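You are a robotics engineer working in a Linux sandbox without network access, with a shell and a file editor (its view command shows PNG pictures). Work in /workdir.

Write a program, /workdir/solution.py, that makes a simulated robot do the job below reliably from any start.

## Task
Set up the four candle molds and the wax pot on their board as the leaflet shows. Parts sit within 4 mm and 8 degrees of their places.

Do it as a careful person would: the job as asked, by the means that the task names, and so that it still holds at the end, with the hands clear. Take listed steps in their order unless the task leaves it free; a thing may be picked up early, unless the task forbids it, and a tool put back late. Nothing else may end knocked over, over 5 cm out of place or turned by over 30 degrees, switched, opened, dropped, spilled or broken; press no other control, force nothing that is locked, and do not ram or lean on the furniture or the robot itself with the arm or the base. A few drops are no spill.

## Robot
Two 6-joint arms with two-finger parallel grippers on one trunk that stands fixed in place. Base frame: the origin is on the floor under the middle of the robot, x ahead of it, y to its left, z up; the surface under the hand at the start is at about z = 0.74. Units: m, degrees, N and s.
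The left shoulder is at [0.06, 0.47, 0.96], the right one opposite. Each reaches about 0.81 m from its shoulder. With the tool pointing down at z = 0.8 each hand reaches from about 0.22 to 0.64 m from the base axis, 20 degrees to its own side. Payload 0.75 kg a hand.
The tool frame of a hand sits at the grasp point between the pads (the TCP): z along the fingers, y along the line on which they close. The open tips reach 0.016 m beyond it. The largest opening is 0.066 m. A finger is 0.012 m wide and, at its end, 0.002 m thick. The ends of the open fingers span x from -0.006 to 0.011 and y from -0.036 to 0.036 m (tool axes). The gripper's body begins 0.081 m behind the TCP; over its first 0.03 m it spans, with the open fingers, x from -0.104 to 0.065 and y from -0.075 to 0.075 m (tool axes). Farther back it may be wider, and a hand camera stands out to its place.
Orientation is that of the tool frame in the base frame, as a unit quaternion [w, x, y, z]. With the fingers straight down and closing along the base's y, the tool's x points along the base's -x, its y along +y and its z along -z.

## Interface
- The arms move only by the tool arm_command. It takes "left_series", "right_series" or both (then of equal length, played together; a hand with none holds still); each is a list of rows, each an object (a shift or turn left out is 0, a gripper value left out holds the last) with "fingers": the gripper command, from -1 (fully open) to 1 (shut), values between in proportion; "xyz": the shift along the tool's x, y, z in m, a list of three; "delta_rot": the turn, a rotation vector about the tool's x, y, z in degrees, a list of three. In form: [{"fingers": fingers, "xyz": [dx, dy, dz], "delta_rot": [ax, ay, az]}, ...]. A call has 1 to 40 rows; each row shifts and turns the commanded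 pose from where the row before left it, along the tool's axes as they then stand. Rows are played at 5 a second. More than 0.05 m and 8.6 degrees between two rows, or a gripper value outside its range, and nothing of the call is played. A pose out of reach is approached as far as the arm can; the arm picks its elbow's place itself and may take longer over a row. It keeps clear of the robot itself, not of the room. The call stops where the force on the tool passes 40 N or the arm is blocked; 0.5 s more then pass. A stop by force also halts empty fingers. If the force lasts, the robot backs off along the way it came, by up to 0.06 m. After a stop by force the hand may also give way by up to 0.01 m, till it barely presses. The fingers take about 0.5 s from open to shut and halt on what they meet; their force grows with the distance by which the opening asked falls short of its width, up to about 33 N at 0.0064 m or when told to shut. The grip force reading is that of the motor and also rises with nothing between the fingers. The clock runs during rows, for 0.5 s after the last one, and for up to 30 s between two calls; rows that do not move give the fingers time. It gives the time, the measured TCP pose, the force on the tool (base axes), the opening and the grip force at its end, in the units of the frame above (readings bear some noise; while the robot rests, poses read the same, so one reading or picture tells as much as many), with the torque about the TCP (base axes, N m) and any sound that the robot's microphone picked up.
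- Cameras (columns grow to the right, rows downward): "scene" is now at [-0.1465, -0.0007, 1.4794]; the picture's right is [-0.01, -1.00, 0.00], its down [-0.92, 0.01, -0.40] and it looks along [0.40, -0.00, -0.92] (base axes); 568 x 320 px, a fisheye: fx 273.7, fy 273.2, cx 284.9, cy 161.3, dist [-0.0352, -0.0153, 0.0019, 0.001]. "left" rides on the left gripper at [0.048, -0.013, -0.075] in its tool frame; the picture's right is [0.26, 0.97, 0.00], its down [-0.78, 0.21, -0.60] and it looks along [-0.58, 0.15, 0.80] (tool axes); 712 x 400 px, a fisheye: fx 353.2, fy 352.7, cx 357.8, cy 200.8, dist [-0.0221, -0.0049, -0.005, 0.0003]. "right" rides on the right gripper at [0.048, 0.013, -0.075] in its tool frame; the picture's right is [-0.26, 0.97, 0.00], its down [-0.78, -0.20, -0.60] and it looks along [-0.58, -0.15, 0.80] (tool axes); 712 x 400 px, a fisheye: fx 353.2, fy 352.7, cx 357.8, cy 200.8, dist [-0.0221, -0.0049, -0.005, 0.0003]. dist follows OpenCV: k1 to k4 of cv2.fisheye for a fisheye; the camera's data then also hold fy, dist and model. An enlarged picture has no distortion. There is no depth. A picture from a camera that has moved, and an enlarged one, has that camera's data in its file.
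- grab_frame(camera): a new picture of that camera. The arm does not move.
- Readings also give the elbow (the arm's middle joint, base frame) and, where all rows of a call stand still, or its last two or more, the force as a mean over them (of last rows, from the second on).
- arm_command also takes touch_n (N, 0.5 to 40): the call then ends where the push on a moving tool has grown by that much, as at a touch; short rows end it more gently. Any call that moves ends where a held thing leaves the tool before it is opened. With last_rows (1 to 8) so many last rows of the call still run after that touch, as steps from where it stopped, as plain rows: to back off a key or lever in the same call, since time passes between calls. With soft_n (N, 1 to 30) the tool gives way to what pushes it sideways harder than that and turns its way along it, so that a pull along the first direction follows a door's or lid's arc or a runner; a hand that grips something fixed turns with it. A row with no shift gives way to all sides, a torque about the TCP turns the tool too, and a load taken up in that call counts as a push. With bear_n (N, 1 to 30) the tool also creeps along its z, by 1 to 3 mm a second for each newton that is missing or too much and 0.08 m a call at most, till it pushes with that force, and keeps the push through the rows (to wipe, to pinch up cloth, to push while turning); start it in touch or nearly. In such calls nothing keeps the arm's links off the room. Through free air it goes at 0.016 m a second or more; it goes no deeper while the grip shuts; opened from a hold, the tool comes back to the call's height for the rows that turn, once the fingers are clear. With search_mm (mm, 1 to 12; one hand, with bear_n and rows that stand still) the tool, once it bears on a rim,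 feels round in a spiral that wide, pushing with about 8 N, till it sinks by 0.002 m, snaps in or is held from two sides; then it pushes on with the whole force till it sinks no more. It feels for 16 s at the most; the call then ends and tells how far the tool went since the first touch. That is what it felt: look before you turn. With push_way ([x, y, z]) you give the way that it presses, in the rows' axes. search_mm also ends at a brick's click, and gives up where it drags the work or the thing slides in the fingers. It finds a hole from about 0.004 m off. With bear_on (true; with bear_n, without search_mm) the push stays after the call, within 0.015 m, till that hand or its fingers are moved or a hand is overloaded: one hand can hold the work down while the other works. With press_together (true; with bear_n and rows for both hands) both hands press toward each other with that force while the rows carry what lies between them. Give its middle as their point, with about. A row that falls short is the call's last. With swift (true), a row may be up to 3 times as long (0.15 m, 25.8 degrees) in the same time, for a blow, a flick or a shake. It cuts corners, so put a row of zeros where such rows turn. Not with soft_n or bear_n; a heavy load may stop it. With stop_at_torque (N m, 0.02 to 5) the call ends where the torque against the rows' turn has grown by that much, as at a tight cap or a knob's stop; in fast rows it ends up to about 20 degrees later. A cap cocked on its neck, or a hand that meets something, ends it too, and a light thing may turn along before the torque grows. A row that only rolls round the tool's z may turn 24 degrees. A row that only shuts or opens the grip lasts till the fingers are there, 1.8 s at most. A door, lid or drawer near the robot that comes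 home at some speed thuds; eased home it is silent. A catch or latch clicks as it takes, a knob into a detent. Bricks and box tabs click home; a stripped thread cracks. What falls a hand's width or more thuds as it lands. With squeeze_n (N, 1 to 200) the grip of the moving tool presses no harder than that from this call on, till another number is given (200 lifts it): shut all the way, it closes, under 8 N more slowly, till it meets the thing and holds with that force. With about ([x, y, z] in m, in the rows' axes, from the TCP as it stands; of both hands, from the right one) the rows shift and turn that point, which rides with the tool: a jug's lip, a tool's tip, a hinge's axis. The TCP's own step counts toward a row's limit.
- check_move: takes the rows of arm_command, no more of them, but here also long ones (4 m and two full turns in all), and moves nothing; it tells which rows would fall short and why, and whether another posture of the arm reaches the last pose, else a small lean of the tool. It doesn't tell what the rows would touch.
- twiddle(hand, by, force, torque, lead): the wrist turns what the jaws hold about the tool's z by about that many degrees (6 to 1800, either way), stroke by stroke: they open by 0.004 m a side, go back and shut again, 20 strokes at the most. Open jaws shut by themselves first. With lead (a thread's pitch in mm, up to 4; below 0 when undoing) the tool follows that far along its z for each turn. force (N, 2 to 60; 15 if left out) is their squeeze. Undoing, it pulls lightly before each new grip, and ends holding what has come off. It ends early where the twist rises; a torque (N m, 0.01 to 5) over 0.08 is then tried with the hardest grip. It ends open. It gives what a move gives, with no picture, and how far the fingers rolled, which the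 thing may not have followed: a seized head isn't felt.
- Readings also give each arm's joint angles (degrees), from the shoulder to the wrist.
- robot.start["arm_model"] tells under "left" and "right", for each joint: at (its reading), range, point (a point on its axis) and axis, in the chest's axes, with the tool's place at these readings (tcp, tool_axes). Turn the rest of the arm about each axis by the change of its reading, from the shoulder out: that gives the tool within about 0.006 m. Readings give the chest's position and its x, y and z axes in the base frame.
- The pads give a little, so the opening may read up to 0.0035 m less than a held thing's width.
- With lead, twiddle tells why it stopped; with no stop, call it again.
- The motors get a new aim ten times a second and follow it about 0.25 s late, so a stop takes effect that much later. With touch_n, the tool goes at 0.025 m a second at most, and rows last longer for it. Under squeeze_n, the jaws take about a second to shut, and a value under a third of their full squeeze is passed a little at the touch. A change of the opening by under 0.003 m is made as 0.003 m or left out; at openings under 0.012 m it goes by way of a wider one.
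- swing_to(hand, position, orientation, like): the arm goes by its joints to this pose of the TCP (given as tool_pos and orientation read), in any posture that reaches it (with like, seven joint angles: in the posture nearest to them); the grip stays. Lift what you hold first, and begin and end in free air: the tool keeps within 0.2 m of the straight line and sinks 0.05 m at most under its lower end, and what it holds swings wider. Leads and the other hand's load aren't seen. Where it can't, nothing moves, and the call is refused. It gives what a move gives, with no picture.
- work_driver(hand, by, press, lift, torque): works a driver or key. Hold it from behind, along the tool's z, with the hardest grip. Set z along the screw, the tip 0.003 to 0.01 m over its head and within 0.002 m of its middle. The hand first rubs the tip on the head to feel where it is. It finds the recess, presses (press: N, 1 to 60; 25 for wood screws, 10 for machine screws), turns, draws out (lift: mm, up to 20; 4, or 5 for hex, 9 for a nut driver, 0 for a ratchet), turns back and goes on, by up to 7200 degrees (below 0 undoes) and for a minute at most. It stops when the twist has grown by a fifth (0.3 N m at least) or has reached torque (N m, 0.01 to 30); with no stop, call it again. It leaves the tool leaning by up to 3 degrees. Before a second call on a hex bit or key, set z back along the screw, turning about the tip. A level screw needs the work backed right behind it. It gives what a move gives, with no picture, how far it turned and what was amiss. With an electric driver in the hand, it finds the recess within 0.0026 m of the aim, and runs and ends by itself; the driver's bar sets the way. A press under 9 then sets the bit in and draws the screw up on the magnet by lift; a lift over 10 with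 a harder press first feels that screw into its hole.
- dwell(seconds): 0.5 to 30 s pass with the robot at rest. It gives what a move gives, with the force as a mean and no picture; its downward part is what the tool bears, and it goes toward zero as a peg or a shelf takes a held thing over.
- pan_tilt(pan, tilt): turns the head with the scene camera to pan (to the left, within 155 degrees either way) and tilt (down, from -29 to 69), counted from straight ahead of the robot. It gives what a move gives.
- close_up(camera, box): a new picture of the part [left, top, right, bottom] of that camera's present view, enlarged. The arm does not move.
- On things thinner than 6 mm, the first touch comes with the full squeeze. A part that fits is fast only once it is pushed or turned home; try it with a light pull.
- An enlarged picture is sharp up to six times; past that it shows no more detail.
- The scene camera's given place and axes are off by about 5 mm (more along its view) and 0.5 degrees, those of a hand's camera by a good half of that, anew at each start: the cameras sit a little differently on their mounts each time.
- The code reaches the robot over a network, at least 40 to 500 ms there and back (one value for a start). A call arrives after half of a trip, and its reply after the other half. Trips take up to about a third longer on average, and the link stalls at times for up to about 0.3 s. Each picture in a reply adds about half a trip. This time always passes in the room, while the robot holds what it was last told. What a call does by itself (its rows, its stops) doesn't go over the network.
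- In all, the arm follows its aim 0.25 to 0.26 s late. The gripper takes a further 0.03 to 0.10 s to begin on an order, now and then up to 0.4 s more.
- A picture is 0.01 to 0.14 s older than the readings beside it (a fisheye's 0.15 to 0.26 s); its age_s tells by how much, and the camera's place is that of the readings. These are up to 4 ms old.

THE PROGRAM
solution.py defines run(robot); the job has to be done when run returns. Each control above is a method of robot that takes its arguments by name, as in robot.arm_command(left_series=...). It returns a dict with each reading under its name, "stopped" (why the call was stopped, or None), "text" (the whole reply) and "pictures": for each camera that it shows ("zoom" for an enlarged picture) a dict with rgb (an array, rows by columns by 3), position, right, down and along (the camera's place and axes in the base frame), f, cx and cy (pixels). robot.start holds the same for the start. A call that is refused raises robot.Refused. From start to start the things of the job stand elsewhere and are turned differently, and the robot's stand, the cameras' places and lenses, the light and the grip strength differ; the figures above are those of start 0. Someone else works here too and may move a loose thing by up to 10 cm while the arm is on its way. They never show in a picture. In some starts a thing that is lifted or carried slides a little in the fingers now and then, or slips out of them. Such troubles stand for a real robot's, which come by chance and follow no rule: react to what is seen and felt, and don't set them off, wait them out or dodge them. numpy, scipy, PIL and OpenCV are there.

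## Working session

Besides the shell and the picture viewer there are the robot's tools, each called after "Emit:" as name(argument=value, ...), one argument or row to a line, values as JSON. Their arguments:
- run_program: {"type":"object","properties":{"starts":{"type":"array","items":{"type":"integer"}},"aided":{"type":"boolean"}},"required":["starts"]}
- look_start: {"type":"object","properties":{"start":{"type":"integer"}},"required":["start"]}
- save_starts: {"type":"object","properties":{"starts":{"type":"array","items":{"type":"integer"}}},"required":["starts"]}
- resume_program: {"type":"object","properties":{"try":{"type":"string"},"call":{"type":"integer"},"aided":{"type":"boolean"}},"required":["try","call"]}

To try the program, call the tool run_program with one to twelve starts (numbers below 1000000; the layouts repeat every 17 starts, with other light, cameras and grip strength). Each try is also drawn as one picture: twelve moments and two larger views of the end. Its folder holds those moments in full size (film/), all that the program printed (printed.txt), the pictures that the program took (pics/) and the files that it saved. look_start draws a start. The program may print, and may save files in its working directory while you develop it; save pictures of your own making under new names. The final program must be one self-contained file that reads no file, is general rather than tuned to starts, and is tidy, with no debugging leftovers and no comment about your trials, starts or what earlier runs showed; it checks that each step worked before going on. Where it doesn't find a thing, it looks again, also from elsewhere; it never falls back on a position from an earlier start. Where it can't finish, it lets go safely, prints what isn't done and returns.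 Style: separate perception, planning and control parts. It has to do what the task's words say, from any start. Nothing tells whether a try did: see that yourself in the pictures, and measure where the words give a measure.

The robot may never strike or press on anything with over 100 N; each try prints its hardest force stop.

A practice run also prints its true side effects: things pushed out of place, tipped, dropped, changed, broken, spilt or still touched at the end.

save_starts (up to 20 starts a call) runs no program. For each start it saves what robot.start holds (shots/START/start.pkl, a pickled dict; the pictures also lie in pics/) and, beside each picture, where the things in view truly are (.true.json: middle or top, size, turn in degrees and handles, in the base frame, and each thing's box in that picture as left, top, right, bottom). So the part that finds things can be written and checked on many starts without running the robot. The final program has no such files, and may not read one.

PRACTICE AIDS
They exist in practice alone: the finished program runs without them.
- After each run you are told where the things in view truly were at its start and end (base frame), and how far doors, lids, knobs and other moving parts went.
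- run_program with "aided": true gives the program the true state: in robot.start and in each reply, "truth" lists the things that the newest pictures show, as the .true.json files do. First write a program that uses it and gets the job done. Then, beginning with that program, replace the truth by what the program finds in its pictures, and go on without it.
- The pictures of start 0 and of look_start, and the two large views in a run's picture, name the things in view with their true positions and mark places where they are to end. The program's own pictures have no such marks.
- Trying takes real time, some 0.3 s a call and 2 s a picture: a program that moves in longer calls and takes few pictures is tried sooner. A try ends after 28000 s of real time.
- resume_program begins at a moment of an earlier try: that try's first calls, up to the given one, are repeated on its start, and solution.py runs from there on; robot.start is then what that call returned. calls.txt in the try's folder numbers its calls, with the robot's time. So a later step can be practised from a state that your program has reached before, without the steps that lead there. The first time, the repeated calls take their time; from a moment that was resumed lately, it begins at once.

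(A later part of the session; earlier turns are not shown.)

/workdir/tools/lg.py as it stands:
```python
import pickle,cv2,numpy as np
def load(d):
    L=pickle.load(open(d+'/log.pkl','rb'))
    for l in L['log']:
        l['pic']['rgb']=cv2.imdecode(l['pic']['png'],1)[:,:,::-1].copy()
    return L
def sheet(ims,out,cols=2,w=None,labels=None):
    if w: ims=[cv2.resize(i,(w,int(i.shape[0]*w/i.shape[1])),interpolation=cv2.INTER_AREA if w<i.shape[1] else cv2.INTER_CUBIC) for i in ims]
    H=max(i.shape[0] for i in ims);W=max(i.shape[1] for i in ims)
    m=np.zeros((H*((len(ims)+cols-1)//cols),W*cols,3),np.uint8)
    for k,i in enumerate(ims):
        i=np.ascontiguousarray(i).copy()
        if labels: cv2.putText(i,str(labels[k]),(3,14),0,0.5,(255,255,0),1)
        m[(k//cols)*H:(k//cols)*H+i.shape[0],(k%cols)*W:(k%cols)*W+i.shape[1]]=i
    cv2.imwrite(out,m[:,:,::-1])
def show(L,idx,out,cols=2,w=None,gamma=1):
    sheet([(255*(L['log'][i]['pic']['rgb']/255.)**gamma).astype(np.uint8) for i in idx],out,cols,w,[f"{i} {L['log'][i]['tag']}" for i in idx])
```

```bash
cd /workdir/tools; cat build.py dbg.py skip.py ov.py rp.py dry.py ed.py
```

```text
import glob,sys
def build(out,extra=()):
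    parts=[open(f).read().strip('\n') for f in sorted(glob.glob('/workdir/src/[0-9]*.py'))+list(extra)]
    open(out,'w').write('\n\n\n'.join(parts)+'\n')
if __name__=='__main__':
    build('/workdir/tools/S.py')
    if len(sys.argv)>1: build('/workdir/solution.py',[] if sys.argv[1]=='final' else sys.argv[1:])
# ---- debug harness ----
import pickle, io, os, time, traceback, sys
np.set_printoptions(precision=2, suppress=True, linewidth=220)
class DBG:
    out=None; n=0; k=0; job=None; truth={}; depth=0; log=[]; sight=[]; dir='.'; cpu=0; snap=True
def tr(*a):
    J=DBG.job
    DBG.out.write('%4d %6.1f '%(DBG.n,J.link.readings.get('t',0) if J else 0)+'  '*DBG.depth+' '.join(str(x) for x in a)+'\n'); DBG.out.flush()
def mm(v): return '('+' '.join('%.1f'%(x*1e3) for x in np.ravel(v))+')'
def dg(v): return '('+' '.join('%.1f'%(x/DEG) for x in np.ravel(v))+')'
def _names():
    N={}
    for k,v in list(globals().items()):
        if isinstance(v,Kind):
            N[id(v)]=('K',k); N[id(v.shape)]=('S',k)
            for i,g in enumerate(v.grips): N[id(g)]=('G',k,i)
    return N
class _P(pickle.Pickler):
    def persistent_id(s,o):
        if o is s.robot: return ('R',)
        if o is s.robot.Refused: return ('X',)
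        if isinstance(o,View): return ('N',)
        if isinstance(o,Place): return ('P',[i for i,p in enumerate(DBG.job.places) if p is o][0]) if any(p is o for p in DBG.job.places) else None
        return s.N.get(id(o))
class _U(pickle.Unpickler):
    def persistent_load(s,p):
        g=globals()
        return {'R':lambda:s.robot,'X':lambda:s.robot.Refused,'N':lambda:None,'K':lambda:g[p[1]],'S':lambda:g[p[1]].shape,'G':lambda:g[p[1]].grips[p[2]],'P':lambda:s.places[p[1]]}[p[0]]()
    def find_class(s,m,n): return globals()[n] if n in globals() and isinstance(globals()[n],type) and not m.startswith(('numpy','scipy')) else super().find_class(m,n)
def freeze(obj):
    J=DBG.job; f=io.BytesIO(); p=_P(f); p.robot=J.link.robot; p.N=_names()
    keep=J.link.readings; J.link.readings={k:v for k,v in keep.items() if k not in('pictures','truth','text')}
    import types
    m=sys.modules.get(Job.__module__)
    if m is None or getattr(m,'Job',None) is not Job:
        m=types.ModuleType(Job.__module__) if m is None else m; sys.modules[Job.__module__]=m
        for k,v in globals().items():
            if isinstance(v,type): setattr(m,k,v)
    try: p.dump(obj)
    finally: J.link.readings=keep
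    return f.getvalue()
def thaw(b,robot):
    u=_U(io.BytesIO(b)); u.robot=robot; u.places=leaflet_steps(); return u.load()
_call=Link.call
def call(self,name,**a):
    r=_call(self,name,**a); DBG.n+=1
    if r.get('truth'):
        for t in r['truth']: DBG.truth[t['name'],t.get('id',tuple(np.round(t['centre'],2)))]=t
        DBG.last=r['truth']
    e={k:v for k,v in r.items() if k!='pictures'}
    e['pictures']={c:{**{k:v for k,v in p.items() if k!='rgb'},'png':cv2.imencode('.png',p['rgb'][:,:,::-1])[1] if not os.path.isdir('pics') else None} for c,p in (r.get('pictures') or {}).items()}
    DBG.log.append((name,a,e))
    if r.get('stopped'): tr('STOPPED',r['stopped'])
    if 'heard' in r.get('text','') or 'sound' in r.get('text',''): tr('SOUND',[l for l in r['text'].split('\n') if 'heard' in l or 'sound' in l])
    return r
Link.call=call
_si=Sighting.__init__
def si(self,*a,**k): _si(self,*a,**k); DBG.sight.append(self)
Sighting.__init__=si
def overlay(sightings,gamma=0.7,scale=1,raw=False):
    view=sightings[0].view
    im=(255*(view.rgb/255).clip(0,1)**gamma).astype(np.uint8)
    if scale!=1: im=cv2.resize(im,None,fx=scale,fy=scale,interpolation=cv2.INTER_CUBIC)
    for s in ([] if raw else sightings):
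        s.pick_edges(most=1500)
        if len(s.points)==0: continue
        s.measure(4)
        ok=((np.abs(s.offsets)<max(1.2,0.3*MM*s.scale()))&(s.weights>0.3)).any(axis=1)
        for p,o in zip(s.pixels,ok): cv2.circle(im,tuple((((p+0.5)*scale-0.5)*16).astype(int)),20,(0,255,255) if o else (255,0,255),-1,cv2.LINE_AA,4)
    return im
TN={'board':'mold board','wide panel':'side panel','narrow panel':'side panel','collar':'clamp collar','bridge':'long bridge'}
def true_board():
    for t in getattr(DBG,'last',[]):
        if t['name']=='mold board': DBG.tb=t
    t=getattr(DBG,'tb',None)
    if t is None: return None
    y=t['yaw']*DEG; y+=np.pi*round((yaw_of(DBG.job.scene.board.pose)-y)/np.pi)
    return upright(*t['centre'][:2],TABLE_Z,y)
def vs_truth(thing):
    B=true_board()
    if B is None: return ''
    W=B@inverse(DBG.job.scene.board.pose); P=W@thing.pose
    c=carry(P,thing.shape.middle)
    ts=[t for t in DBG.last if t['name']==TN.get(thing.kind.name,thing.kind.name)]
    if not ts: return ''
    t=min(ts,key=lambda t:np.linalg.norm(np.array(t['centre'])-c))
    e=B[:3,:3].T@(c-np.array(t['centre']))
    return 'ERR %s yaw %.1f tilt %.1f/%s'%(mm(e),wrapped(yaw_of(P)-t['yaw']*DEG,np.pi/2)/DEG if thing.kind.folds else 0,lean_of(P)/DEG,t.get('tilt'))
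def inb(p):
    r=inverse(DBG.job.scene.board.pose)@p
    return mm(r[:3,3])+dg([np.arctan2(r[0,2],r[2,2]),np.arctan2(r[1,2],r[2,2]),yaw_of(r)])
def wrap_eye(name):
    f=getattr(Eyes,name)
    def g(self,*a,**k):
        DBG.sight=[]; n0=DBG.n
        if DBG.snap:
            os.makedirs('snap',exist_ok=True); open('snap/%04d_%s.pkl'%(n0+1,name),'wb').write(freeze((DBG.job,a,k)))
        arm=a[0] if a and isinstance(a[0],Arm) else None
        before=arm.tool() if arm else None; hold=arm.hold if arm and arm.load else None; t0=time.process_time(); res='RAISED'
        try:
            res=f(self,*a,**k); return res
        finally:
            dt=time.process_time()-t0
            if arm is None:
                for t in DBG.job.scene.things():
                    if t is not None: tr('  ',t.kind.name,mm(t.pose[:3,3]),dg([yaw_of(t.pose),lean_of(t.pose)]),vs_truth(t))
                DBG.sight=[Sighting(v,self.head,t,DBG.job.scene.things()) for v in dict.fromkeys(s.view for s in DBG.sight) for t in DBG.job.scene.things() if t is not None]
            ss=list(DBG.sight); txt=[]
            if arm:
                for s in ss:
                    th=s.thing
                    if th is DBG.job.scene.board or not isinstance(th,Thing): txt.append('b%.2f/%d'%(s.support(),len(s.points)))
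                    elif th is arm.load:
                        txt.append('L%.2f/%d'%(s.support(),len(s.points)))
                        if hold is not None:
                            d=step_between(hold,arm.hold); txt.append('dh'+mm(d[:3])+dg(d[3:]))
                        txt+=['@'+inb(th.pose),vs_truth(th)]
                    else: txt+=['| %s %.2f/%d'%(th.kind.name[:6],s.support(),len(s.points)),'@'+inb(th.pose),vs_truth(th)]
                d=step_between(before,arm.tool())
                tr(name.upper(),arm.side[0],'dT'+mm(before[:3,:3]@d[:3])+'%.1f'%(np.linalg.norm(d[3:])/DEG),*txt,'%.1fs'%dt,'' if res!='RAISED' else res)
            for i,v in enumerate(dict.fromkeys(s.view for s in ss)):
                os.makedirs('ov',exist_ok=True)
                cv2.imwrite('ov/%04d_%s.jpg'%(n0+1+i,name),overlay([s for s in ss if s.view is v])[:,:,::-1],[1,92])
    setattr(Eyes,name,g)
for _n in ('survey','find_mount','calibrate','find_part','check_load','watch'): wrap_eye(_n)
def wrap(cls,name,pre=None,post=None):
    f=getattr(cls,name)
    def g(self,*a,**k):
        if pre: tr(name,pre(self,*a,**k))
        n0=DBG.n; DBG.depth+=bool(pre)
        try: r=f(self,*a,**k)
        finally: DBG.depth-=bool(pre)
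        if post:
            m=post(self,r,DBG.n-n0,*a,**k)
            if m is not None: tr(name,m)
        return r
    setattr(cls,name,g)
def sdesc(st):
    T=st.tool();q=st.arm.calibration.solve(T)/DEG
    return '%s lean%.0f c%.1f w%.0f q%s'%(st.arm.side[0],np.arccos(-T[2,2])/DEG,st.cost,st.grip.width*1e3,q.round().astype(int))
def frc(arm): return 'F'+str(np.array(arm.link.readings[arm.side+'_wrist_force']).round(0).astype(int))
def _fill(s,place):
    if DBG.snap:
        os.makedirs('snap',exist_ok=True); open('snap/%04d_fill.pkl'%DBG.n,'wb').write(freeze(DBG.job))
    return '%s %s'%(place.kind.name,mm(place.seat[:3,3]))
wrap(Job,'fill',_fill); wrap(Job,'enter',lambda s,arm,place,seat,gate:mm(gate))
wrap(Job,'take',lambda s,st,p:sdesc(st)); wrap(Job,'insert',lambda s,st,p:sdesc(st)); wrap(Job,'set_aside',lambda s,st:sdesc(st)); wrap(Job,'hand_over',lambda s,a,b:sdesc(a)+' -> '+sdesc(b))
wrap(Job,'lower',None,lambda s,r,n,arm,goal,*a,**k:'n%d off%s @%s %s'%(n,mm(arm.load.pose[:3,3]-goal[:3,3]),inb(arm.load.pose),frc(arm)))
wrap(Arm,'settle',None,lambda s,r,n,tool,point,tol,free=1:'n%d off%s %.1f %s'%(n,mm(carry(s.tool(),point)-carry(tool,point)),apart(s.tool(),tool)[1]/DEG,frc(s)))
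wrap(Arm,'set_fingers',None,lambda s,r,n,o:'%.1f -> %.1f g%.1f %s'%(o*1e3,s.width()*1e3,s.link.readings[s.side+'_gripper_force'],frc(s)) if n else None)
def run(robot):
    DBG.out=open('trace.txt','w'); t0=time.process_time()
    try:
        if RESUME:
            DBG.job=thaw(RESUME[1],robot); DBG.n=RESUME[0]; DBG.job.link.readings.update(robot.start); DBG.job.work()
        else:
            DBG.job=Job(robot); DBG.last=robot.start.get('truth') or []; DBG.job.run()
    except BaseException as e:
        tr(traceback.format_exc()); print('EXC',repr(e))
    finally:
        print('placed',len(DBG.job.scene.placed),'calls',DBG.n,'t',DBG.job.link.readings.get('t'),'cpu',round(time.process_time()-t0))
        pickle.dump(DBG.log,open('calls.pkl','wb'))
RESUME=None

_work=Job.work
def work(self):
    st=int(os.getcwd().split('start')[-1])
    if st//17%2==1: self.places=self.places[8:]
    _work(self)
Job.work=work
import sys,glob,cv2,numpy as np
from lg import sheet
# ov.py run cols width n1 n2 ...  (prefix r for raw picture)
d=glob.glob('/workdir/runs/%s*'%sys.argv[1])[0];ims=[]
for a in sys.argv[4:]:
    if a[0]=='r': im=(255*(cv2.imread(glob.glob(d+'/pics/%03d_*.png'%int(a[1:]))[0])/255.)**0.7).astype(np.uint8)
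    else: im=cv2.imread(glob.glob(d+'/ov/%04d_*.jpg'%int(a))[0])
    ims.append(im[:,:,::-1])
sheet(ims,'/workdir/view/a.png',int(sys.argv[2]),int(sys.argv[3]),sys.argv[4:])
import sys,glob,pickle,json,os,types
sys.path.insert(0,'/workdir/tools')
import build;build.build('/workdir/tools/SD.py',['/workdir/tools/dbg.py'])
from SD import *
import SD
from lg import sheet
class Run:
    Refused=RuntimeError
    def __init__(s,name):
        s.d=glob.glob('/workdir/runs/%s*'%name)[0];s.log=pickle.load(open(s.d+'/calls.pkl','rb'))
        s.pics=sorted(glob.glob(s.d+'/pics/*_zoom.png'));s.zi={};k=0
        for i,(n,a,e) in enumerate(s.log):
            if n=='close_up': s.zi[i]=k;k+=1
        s.i=0
    def reply(s,i):
        n,a,e=s.log[i];e=dict(e);e['pictures']={c:dict(p) for c,p in e['pictures'].items()}
        for c,p in e['pictures'].items():
            p['rgb']=(cv2.imdecode(p['png'],1) if p.get('png') is not None else cv2.imread(s.pics[s.zi[i]] if c=='zoom' else s.d+'/pics/000_%s.png'%c))[:,:,::-1].copy()
        return e
    def __getattr__(s,name):
        if name.startswith('_') or name=='start': raise AttributeError(name)
        def f(**a):
            assert s.log[s.i][0]==name,(s.i,s.log[s.i][0],name);s.i+=1;return s.reply(s.i-1)
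        return f
    def state(s,n):
        f=glob.glob(s.d+'/snap/%04d_*.pkl'%n);f=[x for x in f if 'fill' not in x][0]
        J,a,k=thaw(open(f,'rb').read(),s);s.i=n-1;DBG.job=J;DBG.n=n-1;DBG.out=sys.stdout;DBG.snap=False
        for m,_,e in s.log[:n]:
            if e.get('truth'):
                DBG.last=e['truth'];true_board() if J.scene.board else None
        return J,os.path.basename(f)[5:-4],a,k
    def redo(s,n):
        J,name,a,k=s.state(n);os.chdir('/workdir/tools')
        try: getattr(J.eyes,name)(*a,**k)
        except Trouble as e: print('   trouble',e)
        return J
from ba import *
import sys,time,pickle,os
class Fake:
    Refused=RuntimeError
    def __init__(s,start,pics):
        s.start=start;s.pics=pics;s.ch={h:Chain(start,h) for h in('left','right')}
        s.q={h:s.ch[h].solve(tool_pose(start,h)) for h in s.ch};s.aim={};s.t=0;s.w={h:0.066 for h in s.ch};s.n=0;s.held=0
    def rep(s):
        r={'stopped':None};s.n+=1
        for h in s.ch:
            T=s.ch[h].forward(s.q[h]);x,y,z,w=Rotation.from_matrix(T[:3,:3]).as_quat()
            r[h+'_tool_pos']=T[:3,3];r[h+'_orientation']=[w,x,y,z];r[h+'_width']=s.w[h]
        return r
    def go(s,h):
        u=s.ch[h].solve(s.aim[h]);assert np.isfinite(u).all(),'aim out of reach'
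        g=s.ch[h].weight_torques(s.q[h]);b=Arm.FRICTION+Arm.LOADED_FRICTION*abs(g);c=u+Arm.SOFTNESS*g
        s.q[h]=np.clip(s.q[h],c-b,c+b)
    def swing_to(s,hand,position,orientation,like):
        w,x,y,z=orientation;s.aim[hand]=pose(position,Rotation.from_quat([x,y,z,w]).as_matrix());s.go(hand);return s.rep()
    def arm_command(s,**k):
        for n,rows in k.items():
            h=n[:-7];s.t+=0.8+0.2*len(rows)
            for r in rows:
                if 'fingers' in r: s.w[h]=0.033*(1-r['fingers']) or s.held
                if 'xyz' in r: s.aim[h]=nudged(s.aim[h],np.r_[r['xyz'],np.array(r['delta_rot'])*DEG]);s.go(h)
        return s.rep()
    def pan_tilt(s,**k): return s.rep()
    def grab_frame(s,camera): return {'pictures':{'scene':s.pics.pop(0)}}
    def close_up(s,camera,box): return {'pictures':{'zoom':s.pics.pop(0)}}
def desc(st):
    T=st.tool();q=st.arm.calibration.solve(T)/DEG
    g=st.grip.tool;c=carry(g,FINGER_TIP)*1e3
    return '%s ln%2.0f e%3.0f c%4.1f'%(st.arm.side[0],np.arccos(-T[2,2])/DEG,q[2],st.cost)
def dry(start,pics,name,verbose):
    f=Fake(start,pics);J=Job(f)
    J.eyes.find_mount=lambda a:None
    def cal(arm): arm.calibration.learn(arm.angles(),arm.tool(),np.eye(6)*1e-9);return True
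    J.eyes.calibrate=cal;J.eyes.find_part=lambda *a:None;J.eyes.check_load=lambda *a:None;J.eyes.watch=lambda a,s,p,*x:[1]*len(p)
    co=J.close_on
    def close_on(arm,grip,part): f.held=grip.width;co(arm,grip,part)
    J.close_on=close_on;pl=J.planner.plan
    def plan(part,place):
        t=time.time();p=pl(part,place);g=p.put.grip
        if verbose or p.meeting or not p.arrives or p.take.cost+p.put.cost+g.cost>9:
            print('  %-14s'%part.kind.name,desc(p.take),'|',desc(p.put),'w%.0f g%.1f'%(g.width*1e3,g.cost),'AIR '+desc(p.meeting[0])+' '+desc(p.meeting[1]) if p.meeting else '' if p.arrives else 'TABLE',"%.1fs"%(time.time()-t))
        return p
    J.planner.plan=plan;t=time.time();print(name)
    try: J.run()
    except Trouble as e: print('  TROUBLE',e)
    print('  calls',f.n,'time',round(f.t),'cpu',round(time.time()-t))
    return J
if __name__=='__main__':
  for st in map(int,sys.argv[2:]):
    L=load('../runs/013_start%d'%st);dry(L['start'],[l['pic'] for l in L['log'][:4]],st,int(sys.argv[1]))
def sub(p,a,b,new):
    p='/workdir/'+p;s=open(p).read();i=s.index(a);j=s.index(b,i) if b else len(s);open(p,'w').write(s[:i]+new+s[j:])
def rep(p,a,b,n=1):
    p='/workdir/'+p;s=open(p).read();assert s.count(a)==n or n==0 and a in s,(a,s.count(a));open(p,'w').write(s.replace(a,b))
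V,SE,EY,PL,CO,JO,KI,MO,SH,GE,KN=['src/%s.py'%n for n in '30_view 31_search 32_eyes 50_plan 60_control 70_job 22_kinds 21_models 20_shape 10_geometry 40_kin'.split()];DB='tools/dbg.py'
```

```bash
cd /workdir; grep -h "set_fingers 0.0" runs/021_start*/trace.txt | awk '{print $6}' | sort -n | uniq -c | tr '\n' ';'; echo; tail -25 runs/021_start39/trace.txt | cut -c1-200; sed -n 1,60p tools/ba.py | cut -c1-160 | head -20; cat tools/t34.py | head -20
```

```text
      1 2.5;      2 2.7;      2 2.8;      2 2.9;      2 3.0;      2 3.1;      4 3.2;      1 14.7;      1 15.2;      1 24.0;      1 43.0;      1 43.7;      1 44.1;      1 44.4;      2 44.5;      1 46.0;      1 46.3;      1 46.8;      1 54.0;      1 56.8;
  File "solution.py", line 1874, in g
    try: r=f(self,*a,**k)
           ~^^^^^^^^^^^^^
  File "solution.py", line 1624, in fill
    self.take(plan.take, part)
    ~~~~~~~~~^^^^^^^^^^^^^^^^^
  File "solution.py", line 1874, in g
    try: r=f(self,*a,**k)
           ~^^^^^^^^^^^^^
  File "solution.py", line 1652, in take
    arm.move(raised(arm.tool(), LIFT), 0.25, free=False)
    ~~~~~~~~^^^^^^^^^^^^^^^^^^^^^^^^^^^^^^^^^^^^^^^^^^^^
  File "solution.py", line 1545, in move
    self.follow([path], pace, free)
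    ~~~~~~~~~~~^^^^^^^^^^^^^^^^^^^^
  File "solution.py", line 1532, in follow
    self.play(aims + aims[-1:] * 2 + [self.aim_for(path[-1], np.zeros(6))])
    ~~~~~~~~~^^^^^^^^^^^^^^^^^^^^^^^^^^^^^^^^^^^^^^^^^^^^^^^^^^^^^^^^^^^^^^
  File "solution.py", line 1512, in play
    self.command(rows)
    ~~~~~~~~~~~~^^^^^^
  File "solution.py", line 1491, in command
    raise Trouble(f"the {self.side} arm was stopped: {reply['stopped']}")
<run_path>.Trouble: the left arm was stopped: stopped in row 7 (left hand): the held thing left the tool; the commanded pose is now the measured one

from S import *
import S
from lg import *
np.set_printoptions(precision=3,suppress=True,linewidth=200)
def draw(view,sightings,gamma=0.7,scale=1):
    im=(255*(view.rgb/255).clip(0,1)**gamma).astype(np.uint8)
    if scale!=1: im=cv2.resize(im,None,fx=scale,fy=scale,interpolation=cv2.INTER_CUBIC)
    for s in sightings:
        s.pick_edges(most=2000)
        if len(s.points)==0: continue
        s.measure(4)
        ok=((np.abs(s.offsets)<max(1.2,0.3*MM*s.scale()))&(s.weights>0)).any(axis=1)
        for p,o in zip(s.pixels,ok):
            cv2.circle(im,tuple((((p+0.5)*scale-0.5)*16).astype(int)),20,(0,255,255) if o else (255,0,255),-1,cv2.LINE_AA,4)
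    return im
def old_board_shape(p):
    s=Shape('wood',2.5)
    s.rectangle(200,50,34).rectangle(200,50,p['base']).block(200,50,0,34)
    s.spacing=1.5
    px=p['px']
# zoomed look at panel tops / pot for model refinement
import cv2,glob,numpy as np,pickle
from lg import sheet
def pic(run,n):
    d=glob.glob('/workdir/runs/%s*'%run)[0];L=pickle.load(open(d+'/calls.pkl','rb'));k=sum(l[0]=='close_up' for l in L[:n-1])
    return cv2.imread(sorted(glob.glob(d+'/pics/*_zoom.png'))[k])[:,:,::-1]
if __name__=='__main__':
    a=pic('021_start34',54);b=pic('021_start34',119);c=pic('021_start34',126)
    g=lambda im:(255*(im/255.)**0.7).astype(np.uint8)
    sheet([g(a[70:190,350:470]),g(a[380:500,260:380]),g(b[90:210,350:470]),g(b[380:500,260:380]),g(a[40:160,90:210]),g(c[90:250,350:510])],'../view/a.png',3,400)
```

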